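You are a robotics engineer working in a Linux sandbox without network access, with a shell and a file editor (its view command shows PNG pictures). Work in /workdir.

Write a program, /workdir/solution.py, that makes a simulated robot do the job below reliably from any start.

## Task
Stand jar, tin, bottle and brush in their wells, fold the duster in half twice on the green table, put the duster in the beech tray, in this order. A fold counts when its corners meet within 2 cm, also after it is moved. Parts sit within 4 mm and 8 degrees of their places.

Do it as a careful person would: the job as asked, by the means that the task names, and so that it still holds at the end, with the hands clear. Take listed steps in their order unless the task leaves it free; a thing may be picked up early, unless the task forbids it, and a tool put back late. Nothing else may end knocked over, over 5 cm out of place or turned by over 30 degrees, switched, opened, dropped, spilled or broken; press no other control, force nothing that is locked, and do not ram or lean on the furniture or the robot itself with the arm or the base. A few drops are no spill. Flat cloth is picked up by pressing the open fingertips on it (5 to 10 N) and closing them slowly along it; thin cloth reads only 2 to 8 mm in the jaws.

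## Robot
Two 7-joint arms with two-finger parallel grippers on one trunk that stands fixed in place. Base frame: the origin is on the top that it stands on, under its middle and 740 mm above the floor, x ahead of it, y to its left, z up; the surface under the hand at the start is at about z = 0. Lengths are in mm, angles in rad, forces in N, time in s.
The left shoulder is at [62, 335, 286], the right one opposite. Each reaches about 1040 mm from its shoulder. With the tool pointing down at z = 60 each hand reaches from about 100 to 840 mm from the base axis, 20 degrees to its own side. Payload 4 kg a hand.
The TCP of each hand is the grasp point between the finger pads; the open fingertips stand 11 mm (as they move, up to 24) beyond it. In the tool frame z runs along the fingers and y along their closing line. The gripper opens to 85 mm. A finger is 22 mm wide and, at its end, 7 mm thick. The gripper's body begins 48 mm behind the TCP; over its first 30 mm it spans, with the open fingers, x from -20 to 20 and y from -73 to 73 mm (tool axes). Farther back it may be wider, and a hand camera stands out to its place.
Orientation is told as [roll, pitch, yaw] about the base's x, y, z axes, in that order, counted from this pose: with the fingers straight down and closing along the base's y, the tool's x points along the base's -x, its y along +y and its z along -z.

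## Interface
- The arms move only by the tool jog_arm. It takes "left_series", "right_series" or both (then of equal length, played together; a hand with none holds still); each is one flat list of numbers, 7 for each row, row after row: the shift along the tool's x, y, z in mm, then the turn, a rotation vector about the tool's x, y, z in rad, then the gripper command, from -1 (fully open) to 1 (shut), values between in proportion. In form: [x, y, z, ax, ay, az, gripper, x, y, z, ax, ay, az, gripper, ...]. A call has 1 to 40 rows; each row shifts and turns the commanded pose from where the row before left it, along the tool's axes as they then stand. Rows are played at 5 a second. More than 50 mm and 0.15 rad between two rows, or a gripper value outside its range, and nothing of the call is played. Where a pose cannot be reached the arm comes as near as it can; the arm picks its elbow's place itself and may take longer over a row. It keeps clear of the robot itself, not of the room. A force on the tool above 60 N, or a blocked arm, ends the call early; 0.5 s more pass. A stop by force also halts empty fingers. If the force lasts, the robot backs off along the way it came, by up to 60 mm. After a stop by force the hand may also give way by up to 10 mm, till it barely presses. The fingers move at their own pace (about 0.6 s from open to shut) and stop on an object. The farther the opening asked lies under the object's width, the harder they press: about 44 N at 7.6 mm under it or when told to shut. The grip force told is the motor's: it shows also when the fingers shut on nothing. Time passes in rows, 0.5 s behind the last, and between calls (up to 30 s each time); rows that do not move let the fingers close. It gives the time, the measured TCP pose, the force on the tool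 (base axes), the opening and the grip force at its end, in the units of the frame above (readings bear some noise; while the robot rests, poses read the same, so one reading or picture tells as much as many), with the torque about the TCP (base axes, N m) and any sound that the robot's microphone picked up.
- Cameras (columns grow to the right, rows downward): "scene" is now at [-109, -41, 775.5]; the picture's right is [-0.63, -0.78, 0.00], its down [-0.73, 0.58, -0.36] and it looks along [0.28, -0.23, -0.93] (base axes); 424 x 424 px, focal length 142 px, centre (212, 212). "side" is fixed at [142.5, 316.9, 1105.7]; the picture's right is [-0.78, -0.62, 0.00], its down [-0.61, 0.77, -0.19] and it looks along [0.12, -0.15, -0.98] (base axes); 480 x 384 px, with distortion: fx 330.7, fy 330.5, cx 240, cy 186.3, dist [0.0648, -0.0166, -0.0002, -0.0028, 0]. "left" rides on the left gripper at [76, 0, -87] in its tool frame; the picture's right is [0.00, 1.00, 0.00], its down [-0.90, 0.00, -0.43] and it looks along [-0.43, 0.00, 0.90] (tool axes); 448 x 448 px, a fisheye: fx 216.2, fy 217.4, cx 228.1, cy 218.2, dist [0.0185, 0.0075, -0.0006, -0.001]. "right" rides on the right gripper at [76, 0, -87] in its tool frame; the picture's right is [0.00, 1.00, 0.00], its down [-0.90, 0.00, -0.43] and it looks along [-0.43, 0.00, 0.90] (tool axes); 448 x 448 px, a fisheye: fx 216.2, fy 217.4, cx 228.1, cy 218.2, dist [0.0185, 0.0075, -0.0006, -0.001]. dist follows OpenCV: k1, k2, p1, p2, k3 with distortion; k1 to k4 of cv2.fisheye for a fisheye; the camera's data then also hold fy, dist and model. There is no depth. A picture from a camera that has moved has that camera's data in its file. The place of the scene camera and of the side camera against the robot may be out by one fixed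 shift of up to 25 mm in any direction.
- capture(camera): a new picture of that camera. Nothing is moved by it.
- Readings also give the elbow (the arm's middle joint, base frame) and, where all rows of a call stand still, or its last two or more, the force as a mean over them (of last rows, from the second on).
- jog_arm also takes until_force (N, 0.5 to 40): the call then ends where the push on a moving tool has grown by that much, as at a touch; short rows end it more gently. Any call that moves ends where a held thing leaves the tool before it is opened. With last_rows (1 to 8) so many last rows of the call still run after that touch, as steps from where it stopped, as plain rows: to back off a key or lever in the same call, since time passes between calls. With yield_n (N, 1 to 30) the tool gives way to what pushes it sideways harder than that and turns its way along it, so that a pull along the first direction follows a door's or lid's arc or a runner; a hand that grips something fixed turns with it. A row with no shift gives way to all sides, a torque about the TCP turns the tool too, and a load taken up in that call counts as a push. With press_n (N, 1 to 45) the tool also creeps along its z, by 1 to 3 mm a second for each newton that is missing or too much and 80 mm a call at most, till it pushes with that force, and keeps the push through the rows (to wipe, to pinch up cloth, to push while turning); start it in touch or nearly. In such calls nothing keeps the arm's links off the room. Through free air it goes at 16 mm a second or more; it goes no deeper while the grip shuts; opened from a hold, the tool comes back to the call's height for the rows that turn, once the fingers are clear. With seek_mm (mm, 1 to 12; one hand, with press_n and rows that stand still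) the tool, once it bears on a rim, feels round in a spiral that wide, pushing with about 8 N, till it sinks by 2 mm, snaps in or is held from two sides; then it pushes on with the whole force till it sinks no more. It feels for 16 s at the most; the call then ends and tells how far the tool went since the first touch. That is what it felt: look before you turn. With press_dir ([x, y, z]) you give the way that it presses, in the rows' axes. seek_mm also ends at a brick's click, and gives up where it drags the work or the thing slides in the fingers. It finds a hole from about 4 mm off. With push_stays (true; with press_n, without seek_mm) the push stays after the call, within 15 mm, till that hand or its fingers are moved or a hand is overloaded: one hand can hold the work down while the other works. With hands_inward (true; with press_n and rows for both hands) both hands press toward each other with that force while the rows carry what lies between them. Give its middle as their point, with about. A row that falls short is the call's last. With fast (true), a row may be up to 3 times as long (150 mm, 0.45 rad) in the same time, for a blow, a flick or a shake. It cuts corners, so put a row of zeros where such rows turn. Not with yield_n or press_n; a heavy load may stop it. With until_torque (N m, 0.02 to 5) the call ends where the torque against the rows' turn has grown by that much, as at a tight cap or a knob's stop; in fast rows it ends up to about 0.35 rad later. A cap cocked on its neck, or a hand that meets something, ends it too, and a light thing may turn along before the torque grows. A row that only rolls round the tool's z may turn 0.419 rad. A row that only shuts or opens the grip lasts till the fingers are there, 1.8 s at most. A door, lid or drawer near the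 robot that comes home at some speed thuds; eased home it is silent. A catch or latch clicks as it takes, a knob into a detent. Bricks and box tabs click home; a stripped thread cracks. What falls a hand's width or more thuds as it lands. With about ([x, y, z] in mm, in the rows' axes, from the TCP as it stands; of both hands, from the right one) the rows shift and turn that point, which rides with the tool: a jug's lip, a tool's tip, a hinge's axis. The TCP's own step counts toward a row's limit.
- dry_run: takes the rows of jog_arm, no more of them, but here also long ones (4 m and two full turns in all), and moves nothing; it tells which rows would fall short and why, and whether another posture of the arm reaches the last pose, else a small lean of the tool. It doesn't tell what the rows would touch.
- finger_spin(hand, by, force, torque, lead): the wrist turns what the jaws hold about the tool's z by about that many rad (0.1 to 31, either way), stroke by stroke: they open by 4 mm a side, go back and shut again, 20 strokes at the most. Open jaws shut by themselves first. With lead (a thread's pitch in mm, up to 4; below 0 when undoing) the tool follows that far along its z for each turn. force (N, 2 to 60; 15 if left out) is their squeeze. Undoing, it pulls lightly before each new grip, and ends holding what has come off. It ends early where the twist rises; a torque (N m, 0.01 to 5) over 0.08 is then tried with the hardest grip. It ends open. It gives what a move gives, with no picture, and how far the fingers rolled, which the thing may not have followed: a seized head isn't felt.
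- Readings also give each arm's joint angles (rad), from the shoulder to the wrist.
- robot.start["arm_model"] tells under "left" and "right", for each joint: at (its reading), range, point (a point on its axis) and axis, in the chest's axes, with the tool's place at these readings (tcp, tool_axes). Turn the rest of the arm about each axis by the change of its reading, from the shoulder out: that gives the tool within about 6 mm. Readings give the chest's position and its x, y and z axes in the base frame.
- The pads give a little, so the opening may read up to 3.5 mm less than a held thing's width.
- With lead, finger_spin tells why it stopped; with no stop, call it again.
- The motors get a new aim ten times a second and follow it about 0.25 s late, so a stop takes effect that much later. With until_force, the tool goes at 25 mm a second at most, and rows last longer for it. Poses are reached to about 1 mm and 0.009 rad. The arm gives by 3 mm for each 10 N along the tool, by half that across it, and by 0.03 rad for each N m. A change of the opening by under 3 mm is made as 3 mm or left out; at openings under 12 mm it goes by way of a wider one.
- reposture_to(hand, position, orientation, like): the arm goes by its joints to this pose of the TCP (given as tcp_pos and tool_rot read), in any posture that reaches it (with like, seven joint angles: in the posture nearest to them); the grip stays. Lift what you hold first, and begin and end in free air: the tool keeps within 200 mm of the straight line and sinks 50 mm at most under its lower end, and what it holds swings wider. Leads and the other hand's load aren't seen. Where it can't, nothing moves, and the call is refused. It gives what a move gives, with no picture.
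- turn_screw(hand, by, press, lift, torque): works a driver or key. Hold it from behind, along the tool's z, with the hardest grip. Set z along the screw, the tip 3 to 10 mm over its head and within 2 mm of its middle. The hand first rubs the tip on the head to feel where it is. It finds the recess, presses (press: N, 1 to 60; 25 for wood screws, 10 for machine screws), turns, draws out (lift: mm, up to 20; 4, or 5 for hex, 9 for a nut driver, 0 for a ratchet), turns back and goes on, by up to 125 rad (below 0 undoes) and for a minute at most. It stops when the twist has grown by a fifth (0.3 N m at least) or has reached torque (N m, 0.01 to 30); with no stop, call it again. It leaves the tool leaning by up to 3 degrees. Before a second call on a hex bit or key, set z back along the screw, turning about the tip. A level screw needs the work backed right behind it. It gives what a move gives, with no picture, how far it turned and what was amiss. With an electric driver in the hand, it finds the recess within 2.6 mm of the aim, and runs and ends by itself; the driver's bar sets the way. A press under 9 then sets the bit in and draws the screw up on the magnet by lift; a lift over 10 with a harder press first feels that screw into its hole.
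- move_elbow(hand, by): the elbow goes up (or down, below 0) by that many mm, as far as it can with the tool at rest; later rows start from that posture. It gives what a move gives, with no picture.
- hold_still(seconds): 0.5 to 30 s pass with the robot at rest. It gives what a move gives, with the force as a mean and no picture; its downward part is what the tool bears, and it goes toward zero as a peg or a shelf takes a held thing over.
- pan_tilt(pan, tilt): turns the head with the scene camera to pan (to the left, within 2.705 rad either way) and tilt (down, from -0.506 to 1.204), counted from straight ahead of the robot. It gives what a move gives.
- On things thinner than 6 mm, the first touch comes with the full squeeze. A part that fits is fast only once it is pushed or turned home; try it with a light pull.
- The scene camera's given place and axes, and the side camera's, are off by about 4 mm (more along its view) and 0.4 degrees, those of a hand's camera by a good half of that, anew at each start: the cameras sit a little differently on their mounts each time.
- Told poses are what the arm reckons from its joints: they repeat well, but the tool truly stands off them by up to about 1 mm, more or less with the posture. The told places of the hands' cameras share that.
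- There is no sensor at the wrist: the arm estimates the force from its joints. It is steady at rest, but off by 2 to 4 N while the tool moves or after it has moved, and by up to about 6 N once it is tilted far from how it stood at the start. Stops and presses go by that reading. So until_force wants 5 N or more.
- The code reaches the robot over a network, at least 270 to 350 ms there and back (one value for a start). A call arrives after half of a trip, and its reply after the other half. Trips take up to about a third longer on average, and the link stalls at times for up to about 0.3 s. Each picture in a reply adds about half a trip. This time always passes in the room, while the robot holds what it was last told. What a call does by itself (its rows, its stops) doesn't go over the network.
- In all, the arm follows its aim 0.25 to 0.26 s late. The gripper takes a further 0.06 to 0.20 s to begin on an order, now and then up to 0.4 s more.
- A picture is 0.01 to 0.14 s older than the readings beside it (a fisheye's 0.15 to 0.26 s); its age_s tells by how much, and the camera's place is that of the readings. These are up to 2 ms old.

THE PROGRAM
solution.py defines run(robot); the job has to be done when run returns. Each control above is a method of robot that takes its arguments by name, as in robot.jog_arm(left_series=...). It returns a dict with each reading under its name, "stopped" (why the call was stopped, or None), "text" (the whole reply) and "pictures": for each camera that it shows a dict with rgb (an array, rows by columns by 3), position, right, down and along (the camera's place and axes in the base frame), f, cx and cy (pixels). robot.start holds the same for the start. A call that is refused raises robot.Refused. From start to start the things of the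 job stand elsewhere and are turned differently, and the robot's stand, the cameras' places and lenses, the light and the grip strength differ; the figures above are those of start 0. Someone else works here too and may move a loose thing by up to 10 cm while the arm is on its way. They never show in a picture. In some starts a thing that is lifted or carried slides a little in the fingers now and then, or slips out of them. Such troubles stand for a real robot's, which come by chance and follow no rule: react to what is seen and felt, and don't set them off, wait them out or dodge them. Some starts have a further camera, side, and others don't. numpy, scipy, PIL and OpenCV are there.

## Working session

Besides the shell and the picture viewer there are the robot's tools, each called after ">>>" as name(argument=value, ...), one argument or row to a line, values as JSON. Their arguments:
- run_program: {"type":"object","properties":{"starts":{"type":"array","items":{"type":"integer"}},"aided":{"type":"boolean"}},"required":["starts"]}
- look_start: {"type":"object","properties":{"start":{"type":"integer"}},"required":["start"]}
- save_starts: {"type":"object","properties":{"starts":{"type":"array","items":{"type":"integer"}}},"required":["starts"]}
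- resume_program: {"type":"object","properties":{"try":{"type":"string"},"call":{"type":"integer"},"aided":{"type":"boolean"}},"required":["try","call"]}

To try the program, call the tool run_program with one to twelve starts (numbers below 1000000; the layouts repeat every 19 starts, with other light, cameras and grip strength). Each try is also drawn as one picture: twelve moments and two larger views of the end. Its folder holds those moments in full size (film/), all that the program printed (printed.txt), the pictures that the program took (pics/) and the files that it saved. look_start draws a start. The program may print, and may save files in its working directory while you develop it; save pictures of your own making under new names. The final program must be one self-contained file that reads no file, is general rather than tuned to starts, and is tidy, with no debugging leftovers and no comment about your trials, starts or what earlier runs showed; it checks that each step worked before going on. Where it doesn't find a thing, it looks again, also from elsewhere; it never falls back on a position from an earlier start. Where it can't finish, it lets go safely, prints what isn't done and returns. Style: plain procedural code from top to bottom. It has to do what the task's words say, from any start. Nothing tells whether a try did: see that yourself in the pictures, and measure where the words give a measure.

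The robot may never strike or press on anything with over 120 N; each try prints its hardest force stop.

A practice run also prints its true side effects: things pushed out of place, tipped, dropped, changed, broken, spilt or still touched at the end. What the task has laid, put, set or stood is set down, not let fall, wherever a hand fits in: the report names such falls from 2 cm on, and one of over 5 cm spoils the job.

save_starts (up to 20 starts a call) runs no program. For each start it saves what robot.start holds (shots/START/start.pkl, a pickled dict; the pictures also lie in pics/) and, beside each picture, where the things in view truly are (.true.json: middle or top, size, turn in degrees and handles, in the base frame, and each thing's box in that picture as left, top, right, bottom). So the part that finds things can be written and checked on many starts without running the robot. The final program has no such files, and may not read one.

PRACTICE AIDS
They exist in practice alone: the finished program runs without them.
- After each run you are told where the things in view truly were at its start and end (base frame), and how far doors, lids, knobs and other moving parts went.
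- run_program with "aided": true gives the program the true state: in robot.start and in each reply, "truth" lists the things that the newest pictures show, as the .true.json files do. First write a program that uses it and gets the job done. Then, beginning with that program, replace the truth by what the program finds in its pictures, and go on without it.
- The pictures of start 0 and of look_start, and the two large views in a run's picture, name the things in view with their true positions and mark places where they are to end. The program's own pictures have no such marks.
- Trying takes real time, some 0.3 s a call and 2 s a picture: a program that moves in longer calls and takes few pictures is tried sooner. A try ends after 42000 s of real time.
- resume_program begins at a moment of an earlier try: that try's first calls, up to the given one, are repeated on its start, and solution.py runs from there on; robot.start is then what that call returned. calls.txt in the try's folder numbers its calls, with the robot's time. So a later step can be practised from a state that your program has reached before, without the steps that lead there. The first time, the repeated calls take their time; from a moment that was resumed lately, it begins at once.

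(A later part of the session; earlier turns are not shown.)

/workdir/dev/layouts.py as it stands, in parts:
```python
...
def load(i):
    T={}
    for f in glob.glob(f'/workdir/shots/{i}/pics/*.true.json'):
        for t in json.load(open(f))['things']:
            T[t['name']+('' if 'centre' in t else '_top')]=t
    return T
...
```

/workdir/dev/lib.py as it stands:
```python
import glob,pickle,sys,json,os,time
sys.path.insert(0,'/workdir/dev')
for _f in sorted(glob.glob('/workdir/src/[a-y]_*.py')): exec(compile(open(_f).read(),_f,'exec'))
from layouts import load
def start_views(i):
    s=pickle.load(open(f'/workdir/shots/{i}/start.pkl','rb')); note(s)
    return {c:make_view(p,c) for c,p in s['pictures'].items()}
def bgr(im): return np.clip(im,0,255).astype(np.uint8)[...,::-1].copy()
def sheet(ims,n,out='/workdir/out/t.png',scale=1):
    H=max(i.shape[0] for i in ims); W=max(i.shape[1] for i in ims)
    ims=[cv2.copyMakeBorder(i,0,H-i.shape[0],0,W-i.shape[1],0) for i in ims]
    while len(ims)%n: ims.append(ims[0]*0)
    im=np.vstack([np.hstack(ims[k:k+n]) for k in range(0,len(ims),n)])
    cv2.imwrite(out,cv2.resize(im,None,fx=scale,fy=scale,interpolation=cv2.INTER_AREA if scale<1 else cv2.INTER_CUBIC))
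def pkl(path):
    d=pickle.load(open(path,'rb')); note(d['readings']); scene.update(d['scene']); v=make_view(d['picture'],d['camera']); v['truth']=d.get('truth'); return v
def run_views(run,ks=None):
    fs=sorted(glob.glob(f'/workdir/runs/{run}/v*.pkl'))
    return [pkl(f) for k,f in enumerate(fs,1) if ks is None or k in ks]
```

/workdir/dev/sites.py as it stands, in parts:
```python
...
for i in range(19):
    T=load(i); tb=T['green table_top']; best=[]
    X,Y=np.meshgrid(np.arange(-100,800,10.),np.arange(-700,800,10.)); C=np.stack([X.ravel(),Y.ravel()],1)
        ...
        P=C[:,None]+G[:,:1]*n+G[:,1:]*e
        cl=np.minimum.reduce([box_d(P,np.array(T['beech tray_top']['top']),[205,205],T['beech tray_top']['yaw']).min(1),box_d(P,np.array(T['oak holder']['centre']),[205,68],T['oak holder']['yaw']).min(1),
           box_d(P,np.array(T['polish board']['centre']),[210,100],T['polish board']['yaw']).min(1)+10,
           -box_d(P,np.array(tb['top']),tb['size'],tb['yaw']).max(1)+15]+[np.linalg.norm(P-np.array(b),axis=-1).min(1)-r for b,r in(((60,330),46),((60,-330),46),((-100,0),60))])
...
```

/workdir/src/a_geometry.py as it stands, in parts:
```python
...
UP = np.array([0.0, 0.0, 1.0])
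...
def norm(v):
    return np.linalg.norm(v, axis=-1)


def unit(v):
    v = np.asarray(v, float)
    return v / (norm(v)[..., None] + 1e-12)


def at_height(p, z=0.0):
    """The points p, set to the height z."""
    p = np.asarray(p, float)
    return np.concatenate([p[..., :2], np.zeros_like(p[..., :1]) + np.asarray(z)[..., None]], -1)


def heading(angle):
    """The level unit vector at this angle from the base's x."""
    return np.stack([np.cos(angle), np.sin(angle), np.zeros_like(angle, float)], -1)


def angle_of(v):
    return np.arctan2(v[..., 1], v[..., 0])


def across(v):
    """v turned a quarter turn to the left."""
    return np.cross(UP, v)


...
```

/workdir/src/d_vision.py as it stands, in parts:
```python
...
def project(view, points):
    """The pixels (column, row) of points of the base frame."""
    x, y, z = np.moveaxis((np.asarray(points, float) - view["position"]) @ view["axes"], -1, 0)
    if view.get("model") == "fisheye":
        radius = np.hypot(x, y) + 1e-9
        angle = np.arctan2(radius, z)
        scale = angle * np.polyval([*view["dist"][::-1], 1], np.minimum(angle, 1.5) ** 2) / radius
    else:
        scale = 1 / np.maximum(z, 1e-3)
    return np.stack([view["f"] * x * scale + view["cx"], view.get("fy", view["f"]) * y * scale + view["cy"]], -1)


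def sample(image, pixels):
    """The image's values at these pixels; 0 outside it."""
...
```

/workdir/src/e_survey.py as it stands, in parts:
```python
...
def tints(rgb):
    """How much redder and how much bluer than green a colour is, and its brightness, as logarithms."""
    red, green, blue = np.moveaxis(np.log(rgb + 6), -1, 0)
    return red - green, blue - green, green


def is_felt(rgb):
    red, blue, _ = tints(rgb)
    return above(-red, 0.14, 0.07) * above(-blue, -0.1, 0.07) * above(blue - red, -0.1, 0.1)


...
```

View /workdir/out/t.png

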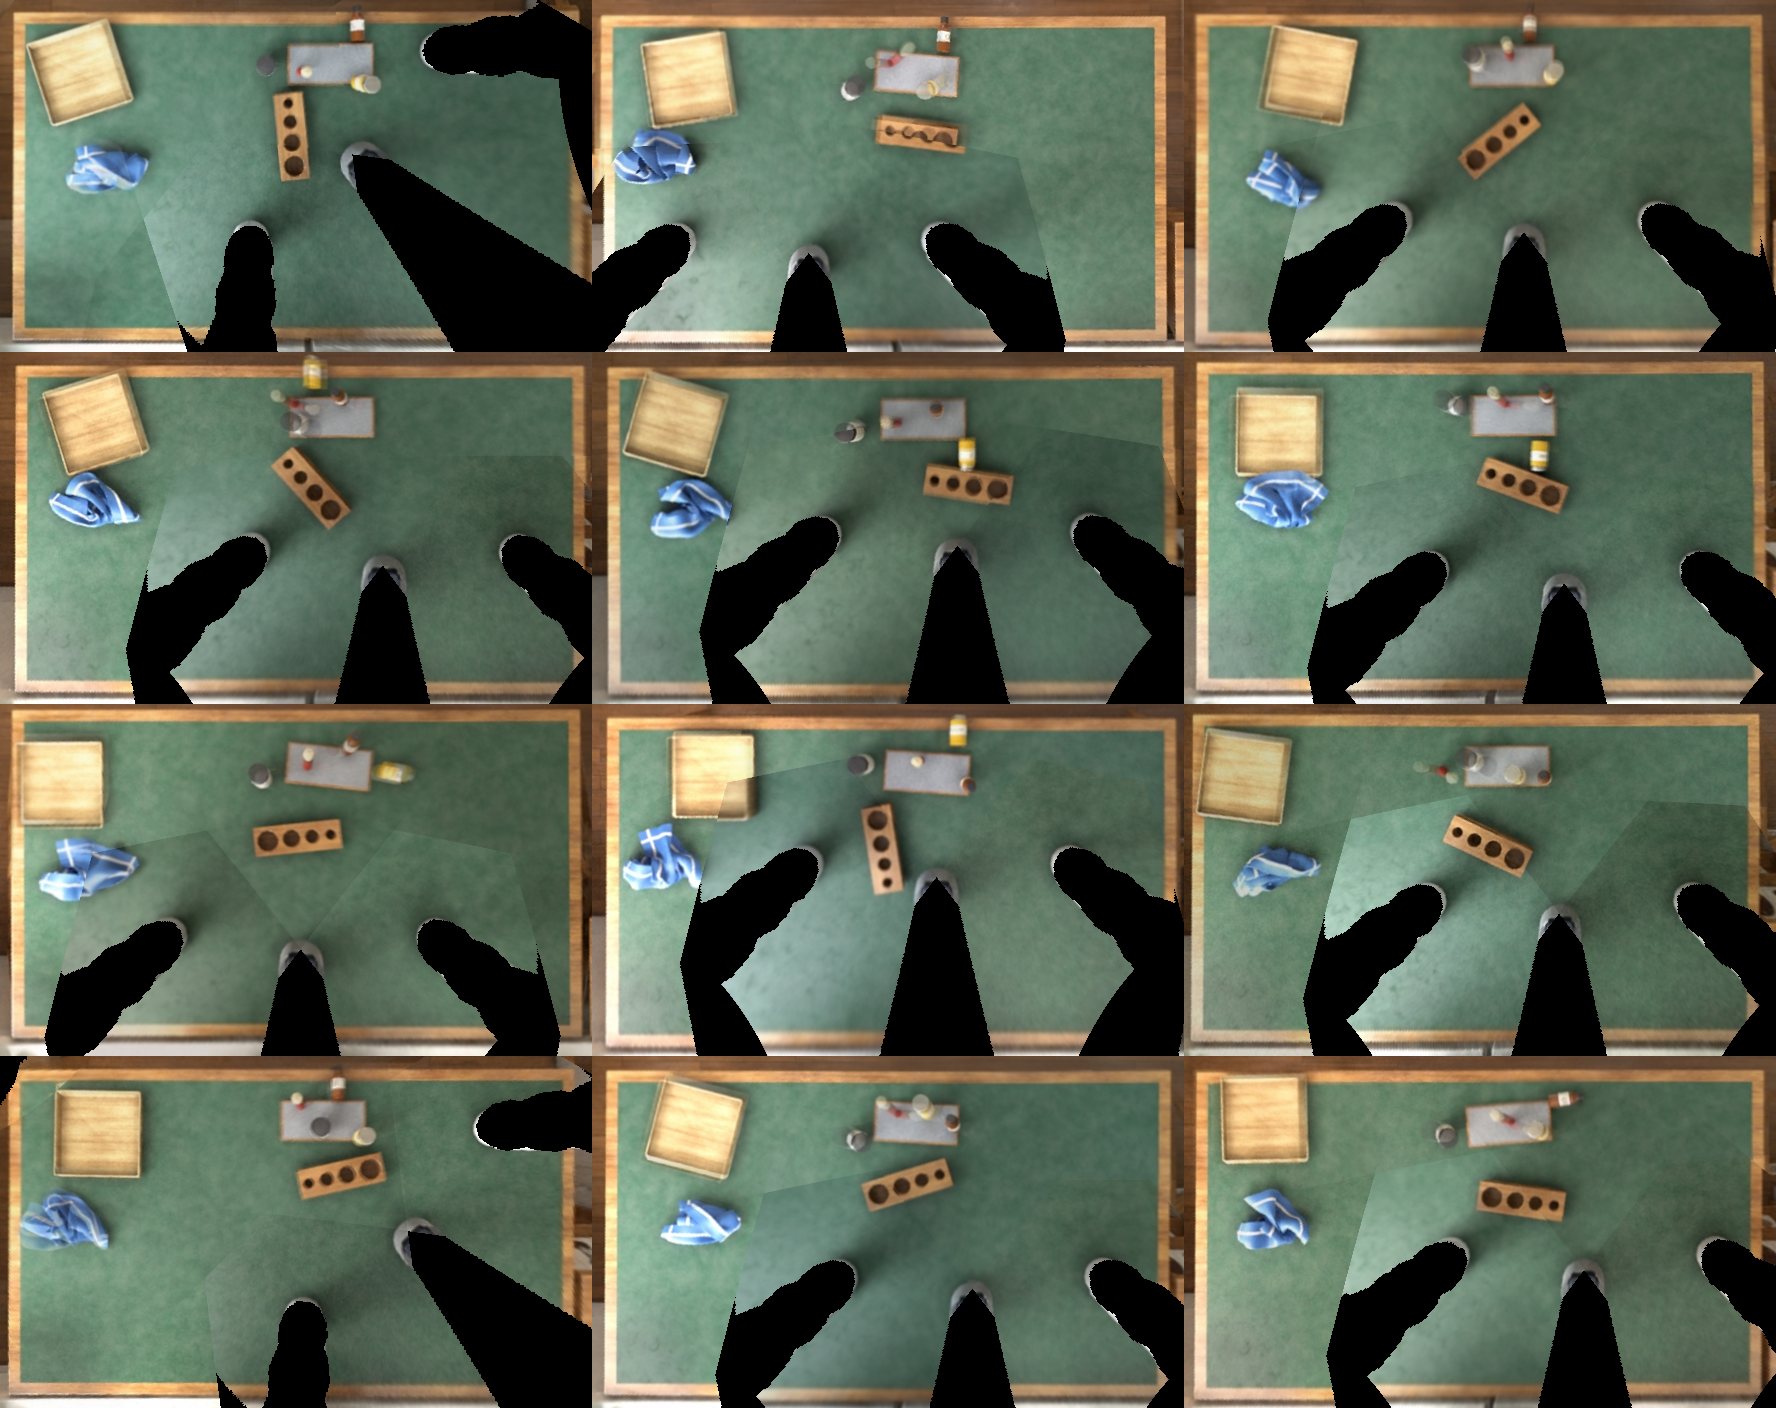

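```bash
cd /workdir && cat > /tmp/a.py <<'E'
exec(open('/workdir/dev/lib.py').read())
ims=[]
for name in('jar','tin','bottle','brush'):
    c=[]
    for s in range(19,31):
        T=load(s%19); t=[t for k,t in T.items() if name in k][0]
        for v in run_views(f'024_start{s}',range(7,13)):
            p=np.array(t['centre'],float); px=project(v,p)
            if sample(v['free'],px[None])[0]<1: continue
            way=p-v['position']
            if t['tilt']==0: ax=UP
            else: continue
            e=np.arccos(abs(unit(way)@ax))
            c.append((np.sin(e)**2/norm(way),v,p,ax,e,s))
    c.sort(key=lambda x:-x[0])
    for _,v,p,ax,e,s in c[:6]:
        side=unit(np.cross(p-v['position'],ax))
        A,B=np.meshgrid(np.arange(-35,35,.25),np.arange(65,-60,-.25))
        im=bgr(sample(v['rgb'],project(v,p+A[...,None]*side+B[...,None]*ax)))
        H={'jar':54,'tin':69,'bottle':84,'brush':90}[name]
        for z in range(0,101,10): y=int((65-(z-H/2))*4); cv2.line(im,(0,y),(14,y),(0,255,255),1); cv2.putText(im,str(z),(16,y+4),0,.4,(0,255,255),1)
        cv2.putText(im,f'{s} {np.degrees(e):.0f}',(200,12),0,.5,(255,255,255),1)
        ims.append(im)
sheet(ims,6,scale=0.9)
E
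python3 /tmp/a.py
```

```text
(no output)
```

View /workdir/out/t.png

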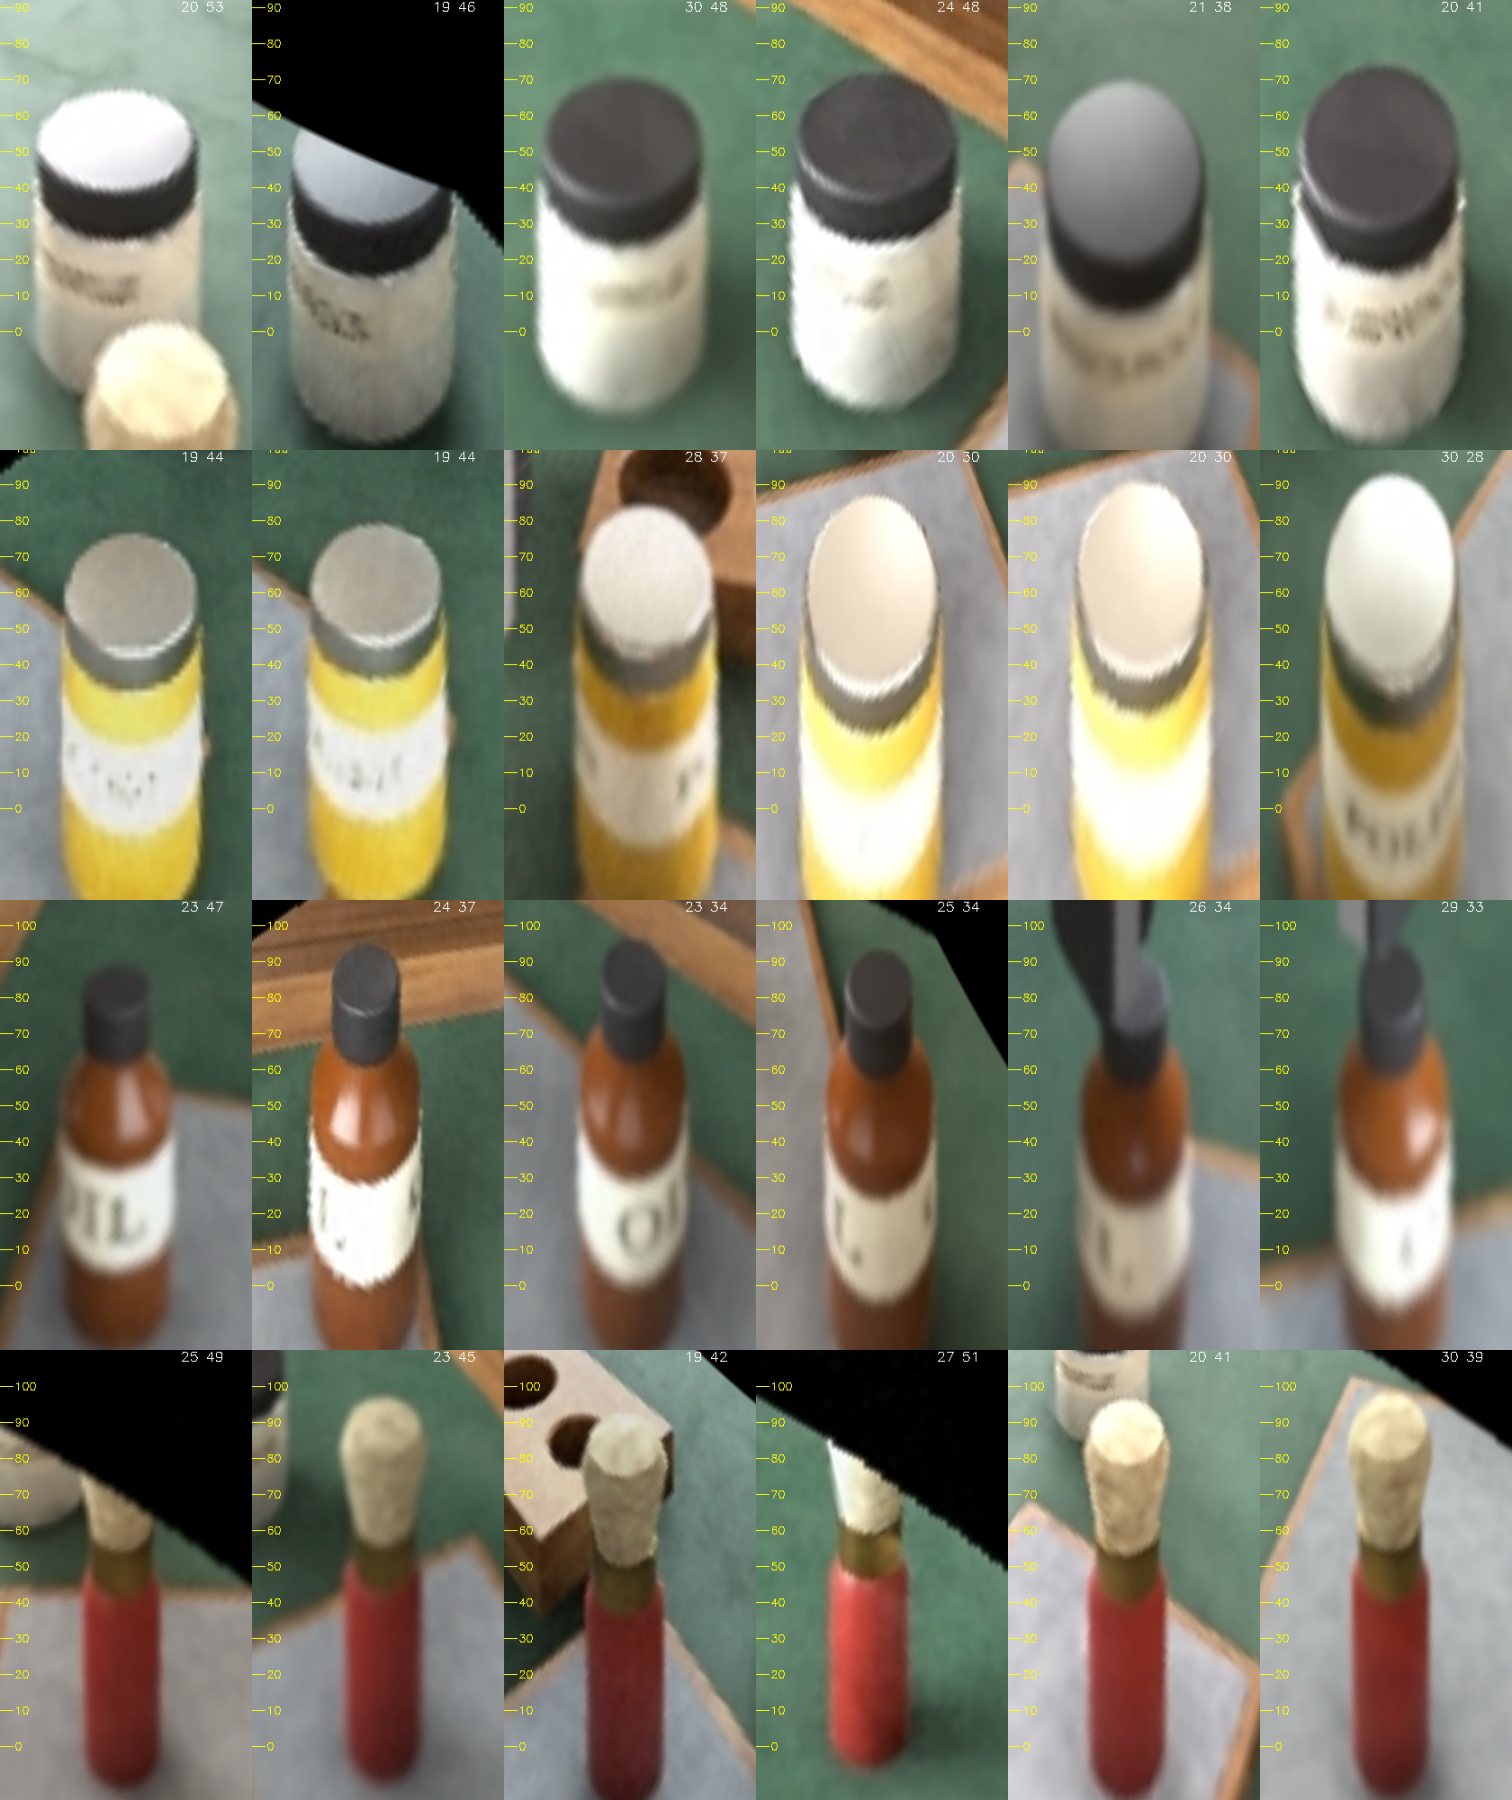

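```bash
cd /workdir && cat > dev/colours.py <<'E'
exec(open('/workdir/dev/lib.py').read())
B={'jar':[(6,36,23,'white'),(45,51,22,'black')],'tin':[(4,15,19,'yellow'),(24,39,19,'white'),(47,56,19,'yellow'),(62,67,18,'silver')],
   'bottle':[(4,14,15,'amber'),(22,42,15,'white'),(50,58,15,'amber'),(72,81,9,'black')],'brush':[(8,46,10.5,'red'),(68,86,11,'cream')]}
TOP={'jar':(54,'jartop'),'tin':(69,'tintop'),'bottle':(84,'captop'),'brush':(90,'creamtop')}
S={}; F=[]
rng=np.random.default_rng(0)
runs=[f'024_start{s}' for s in range(19,31)]+[f'023_start{s}' for s in(0,3,4)]
for r in runs:
    s=int(r.split('start')[1]); T=load(s%19)
    for v in run_views(r):
        m=(is_felt(v['rgb'])>.5)&(v['free']>0); felt=np.median(v['rgb'][m],0); F.append(felt)
        rgb=v['rgb']*np.array([78,116,92])/felt
        def add(c,P):
            px=project(v,P); ok=sample(v['free'],px)>.99
            if ok.any(): S.setdefault(c,[]).append(np.stack(tints(sample(rgb,px[ok])),-1))
        for name in B:
            t=[t for k,t in T.items() if name in k][0]; c=np.array(t['centre'],float)
            if t['tilt']: continue
            foot=c-UP*t['size'][2]/2; ray=unit(v['position']-c); d=norm(v['position']-c)
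            if d>560: continue
            add(TOP[name][1],foot+UP*TOP[name][0]+rng.normal(size=(6,3))*[2,2,0])
            if ray[2]>.93: continue
            for z0,z1,rad,col in B[name]:
                a=angle_of(ray)+rng.uniform(-.5,.5,8); add(col,foot+UP*rng.uniform(z0,z1,(8,1))+rad*heading(a))
        def box(t,L,W,z,n=30):
            a=np.radians(t['yaw']); c=np.array(t.get('centre',t.get('top')),float)
            return at_height(c+rng.uniform(*L,(n,1))*heading(a)+rng.uniform(*W,(n,1))*across(heading(a)),z)
        add('oak',box(T['oak holder'],(-95,95),(26,29),28)); add('well',box(T['oak holder'],(-80,-60),(-10,10),28))
        add('beech',box(T['beech tray_top'],(-80,80),(-80,80),4)); add('board',box(T['polish board'],(-90,90),(-35,35),8))
        add('felt',box(T['green table_top'],(-300,650),(-50,360),0)); add('border',box(T['green table_top'],(-650,650),(-392,-382),0)); add('floor',box(T['green table_top'],(-650,650),(-500,-420),0))
        add('blue',at_height(np.array(T['duster']['centre'])+rng.normal(size=(20,3))*15,35))
F=np.array(F); print('felt',np.percentile(F,[0,5,50,95,100],axis=0).round())
im=np.zeros((700,1500,3),np.uint8)+40
for c,L in S.items():
    L=np.concatenate(L); q=np.percentile(L,[10,50,90],axis=0); print(f'{c:9s}',len(L),*[f'[{a:.2f} {b:.2f} {d:.2f}]' for a,b,d in q.T])
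    L=L[rng.permutation(len(L))[:500]]
    for r,b,g in L:
        col=np.clip(np.exp([b+g,g,r+g])-6,0,255).tolist()
        cv2.circle(im,(int(250+r*300),int(250-b*280)),2,col,-1); cv2.circle(im,(int(1000+(r-b)*200),int(700-(g-2.8)*200)),2,col,-1)
    r,b,g=q[1]; cv2.putText(im,c,(int(250+r*300),int(250-b*280)),0,.5,(255,255,0),1); cv2.putText(im,c,(int(1000+(r-b)*200),int(700-(g-2.8)*200)),0,.5,(255,255,0),1)
cv2.imwrite('out/t.png',im)
E
python3 dev/colours.py
```

```text
felt [[nan nan nan]
 [nan nan nan]
 [nan nan nan]
 [nan nan nan]
 [nan nan nan]]
jartop    509 [-0.12 -0.08 -0.06] [-0.06 -0.04 -0.02] [4.25 4.41 4.80]
tintop    237 [-0.10 -0.07 -0.05] [-0.17 -0.14 -0.12] [5.01 5.23 5.47]
yellow    367 [-0.07 0.06 0.16] [-1.20 -0.83 -0.48] [4.79 5.23 5.49]
white     939 [-0.12 -0.09 -0.04] [-0.21 -0.14 -0.06] [4.94 5.31 5.58]
silver    152 [-0.12 -0.07 -0.04] [-0.29 -0.15 -0.10] [4.80 5.14 5.41]
creamtop  520 [-0.10 -0.05 -0.02] [-0.27 -0.24 -0.19] [5.27 5.44 5.58]
oak       3033 [0.07 0.17 0.21] [-0.48 -0.42 -0.22] [4.85 5.04 5.27]
beech     1496 [-0.07 0.03 0.08] [-0.40 -0.36 -0.31] [5.07 5.22 5.39]
board     3696 [-0.14 -0.12 -0.04] [-0.14 -0.03 -0.01] [4.75 5.15 5.32]
border    2392 [0.04 0.18 0.22] [-0.49 -0.43 -0.35] [4.72 4.94 5.12]
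floor     2276 [nan nan nan] [nan nan nan] [nan nan nan]
numpy/_core/fromnumeric.py:3860: RuntimeWarning: Mean of empty slice.
  return _methods._mean(a, axis=axis, dtype=dtype,
numpy/_core/_methods.py:136: RuntimeWarning: invalid value encountered in divide
  ret = um.true_divide(
Traceback (most recent call last):
  File "/workdir/dev/colours.py", line 40, in <module>
    r,b,g=q[1]; cv2.putText(im,c,(int(250+r*300),int(250-b*280)),0,.5,(255,255,0),1); cv2.putText(im,c,(int(1000+(r-b)*200),int(700-(g-2.8)*200)),0,.5,(255,255,0),1)
                                  ~~~^^^^^^^^^^^
ValueError: cannot convert float NaN to integer
```

View /workdir/out/t.png

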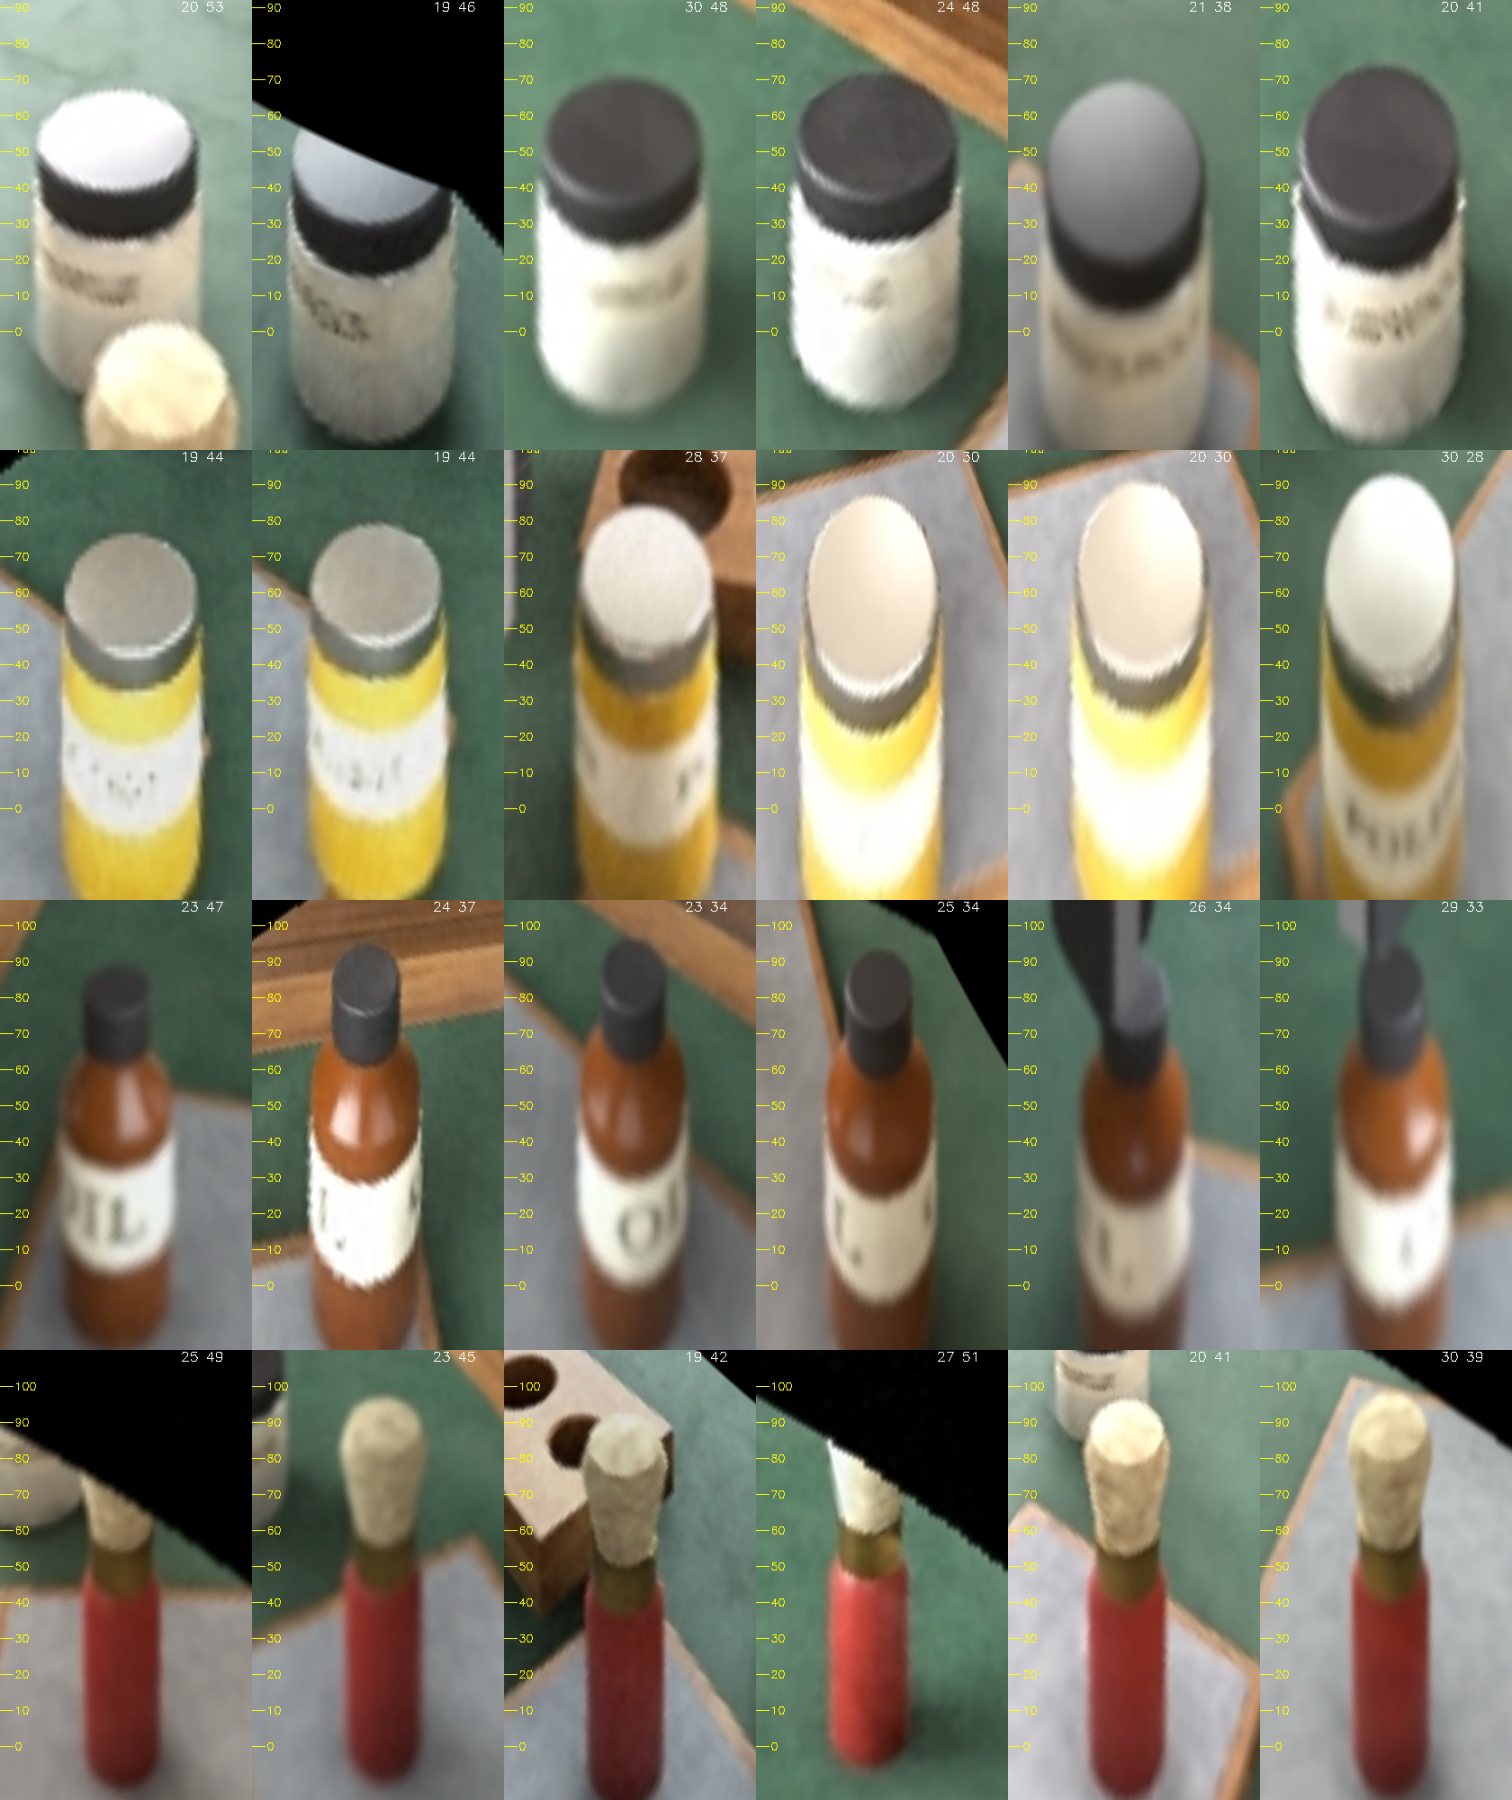

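```bash
cd /workdir && sed -i "s/felt=np.median(v\['rgb'\]\[m\],0); F.append(felt)/felt=np.median(v['rgb'][m],0) if m.sum()>3000 else None/; s/        rgb=v\['rgb'\]\*np.array(\[78,116,92\])\/felt/        if felt is None: print('nofelt',r,v['camera'],v['position'].round()); continue\n        F.append(felt); rgb=v['rgb']*(np.array([76,108,84])\/felt if len(sys.argv)>1 else 1)/" dev/colours.py && python3 dev/colours.py; echo; python3 dev/colours.py wb
```

```text
nofelt 024_start19 right [ 177. -747.  496.]
nofelt 024_start20 left [293. 692. 499.]
nofelt 024_start22 right [ 328. -668.  498.]
nofelt 024_start23 right [ 218. -734.  499.]
nofelt 024_start26 right [ 175. -747.  498.]
nofelt 024_start27 right [ 296. -694.  497.]
nofelt 024_start28 right [ 175. -745.  498.]
nofelt 023_start0 right [ 175. -745.  497.]
nofelt 023_start3 right [ 327. -668.  496.]
nofelt 023_start4 right [ 217. -733.  498.]
felt [[ 62.  84.  68.]
 [ 69.  91.  73.]
 [ 84. 111.  92.]
 [115. 149. 127.]
 [132. 173. 160.]]
jartop    510 [-0.01 0.03 0.07] [-0.04 0.00 0.04] [4.23 4.38 4.80]
tintop    234 [0.01 0.05 0.08] [-0.14 -0.11 -0.08] [4.97 5.14 5.44]
yellow    367 [0.04 0.19 0.28] [-1.16 -0.79 -0.42] [4.70 5.23 5.48]
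white     930 [-0.01 0.03 0.09] [-0.17 -0.10 -0.02] [4.83 5.23 5.55]
silver    152 [0.01 0.05 0.08] [-0.25 -0.12 -0.06] [4.74 5.10 5.35]
creamtop  517 [0.01 0.06 0.10] [-0.24 -0.19 -0.15] [5.22 5.40 5.54]
oak       3001 [0.19 0.28 0.33] [-0.45 -0.38 -0.19] [4.78 4.96 5.15]
beech     1480 [0.04 0.14 0.20] [-0.37 -0.32 -0.25] [5.20 5.36 5.50]
board     3711 [-0.05 -0.00 0.08] [-0.10 0.00 0.04] [4.70 5.09 5.28]
border    2295 [0.15 0.29 0.34] [-0.46 -0.39 -0.30] [4.69 4.91 5.15]
floor     2249 [0.24 0.33 0.40] [-0.50 -0.37 -0.23] [4.15 4.36 4.60]
felt      960 [-0.29 -0.22 -0.11] [-0.20 -0.14 -0.05] [4.55 4.91 5.20]
blue      631 [-0.42 -0.31 -0.11] [0.08 0.34 0.45] [4.31 4.90 5.41]
well      2807 [0.27 0.34 0.46] [-0.66 -0.36 -0.25] [3.43 3.98 4.25]
red       513 [0.68 0.92 1.03] [-0.22 -0.11 -0.03] [3.71 4.04 4.40]
cream     420 [0.01 0.10 0.18] [-0.33 -0.25 -0.11] [4.63 5.06 5.53]
black     639 [-0.01 0.03 0.11] [-0.15 -0.05 0.02] [3.73 4.17 4.74]
captop    294 [-0.02 0.02 0.08] [-0.05 -0.00 0.04] [4.12 4.24 4.39]
amber     432 [0.19 0.44 0.56] [-0.64 -0.36 -0.10] [3.95 4.34 4.82]

nofelt 024_start19 right [ 177. -747.  496.]
nofelt 024_start20 left [293. 692. 499.]
nofelt 024_start22 right [ 328. -668.  498.]
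nofelt 024_start23 right [ 218. -734.  499.]
nofelt 024_start26 right [ 175. -747.  498.]
nofelt 024_start27 right [ 296. -694.  497.]
nofelt 024_start28 right [ 175. -745.  498.]
nofelt 023_start0 right [ 175. -745.  497.]
nofelt 023_start3 right [ 327. -668.  496.]
nofelt 023_start4 right [ 217. -733.  498.]
felt [[ 62.  84.  68.]
 [ 69.  91.  73.]
 [ 84. 111.  92.]
 [115. 149. 127.]
 [132. 173. 160.]]
jartop    510 [-0.07 -0.04 -0.02] [-0.08 -0.06 -0.03] [4.18 4.34 4.71]
tintop    234 [-0.06 -0.03 -0.01] [-0.19 -0.16 -0.14] [4.95 5.16 5.40]
yellow    367 [-0.02 0.11 0.20] [-1.20 -0.84 -0.48] [4.71 5.17 5.42]
white     930 [-0.08 -0.04 0.01] [-0.22 -0.16 -0.08] [4.84 5.24 5.53]
silver    152 [-0.06 -0.03 0.00] [-0.31 -0.17 -0.12] [4.66 5.03 5.34]
creamtop  517 [-0.06 -0.01 0.02] [-0.29 -0.26 -0.21] [5.20 5.37 5.51]
oak       3001 [0.12 0.22 0.25] [-0.50 -0.44 -0.24] [4.78 4.97 5.20]
beech     1480 [-0.03 0.07 0.12] [-0.42 -0.38 -0.32] [4.98 5.15 5.31]
board     3711 [-0.10 -0.08 0.01] [-0.16 -0.05 -0.03] [4.68 5.08 5.26]
border    2295 [0.08 0.22 0.27] [-0.51 -0.45 -0.36] [4.64 4.87 5.05]
floor     2249 [0.17 0.26 0.31] [-0.55 -0.42 -0.29] [4.06 4.32 4.54]
felt      960 [-0.34 -0.29 -0.19] [-0.24 -0.20 -0.11] [4.50 4.80 5.15]
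blue      631 [-0.47 -0.38 -0.17] [0.02 0.28 0.38] [4.12 4.68 5.15]
well      2807 [0.22 0.27 0.40] [-0.71 -0.41 -0.32] [3.47 3.98 4.24]
red       513 [0.63 0.86 0.95] [-0.25 -0.16 -0.09] [3.73 4.05 4.35]
cream     420 [-0.06 0.03 0.11] [-0.39 -0.30 -0.17] [4.67 5.06 5.42]
black     639 [-0.07 -0.03 0.05] [-0.20 -0.10 -0.05] [3.75 4.17 4.72]
captop    294 [-0.06 -0.03 -0.01] [-0.09 -0.06 -0.04] [4.15 4.31 4.42]
amber     432 [0.11 0.38 0.50] [-0.71 -0.42 -0.17] [3.97 4.33 4.85]
```

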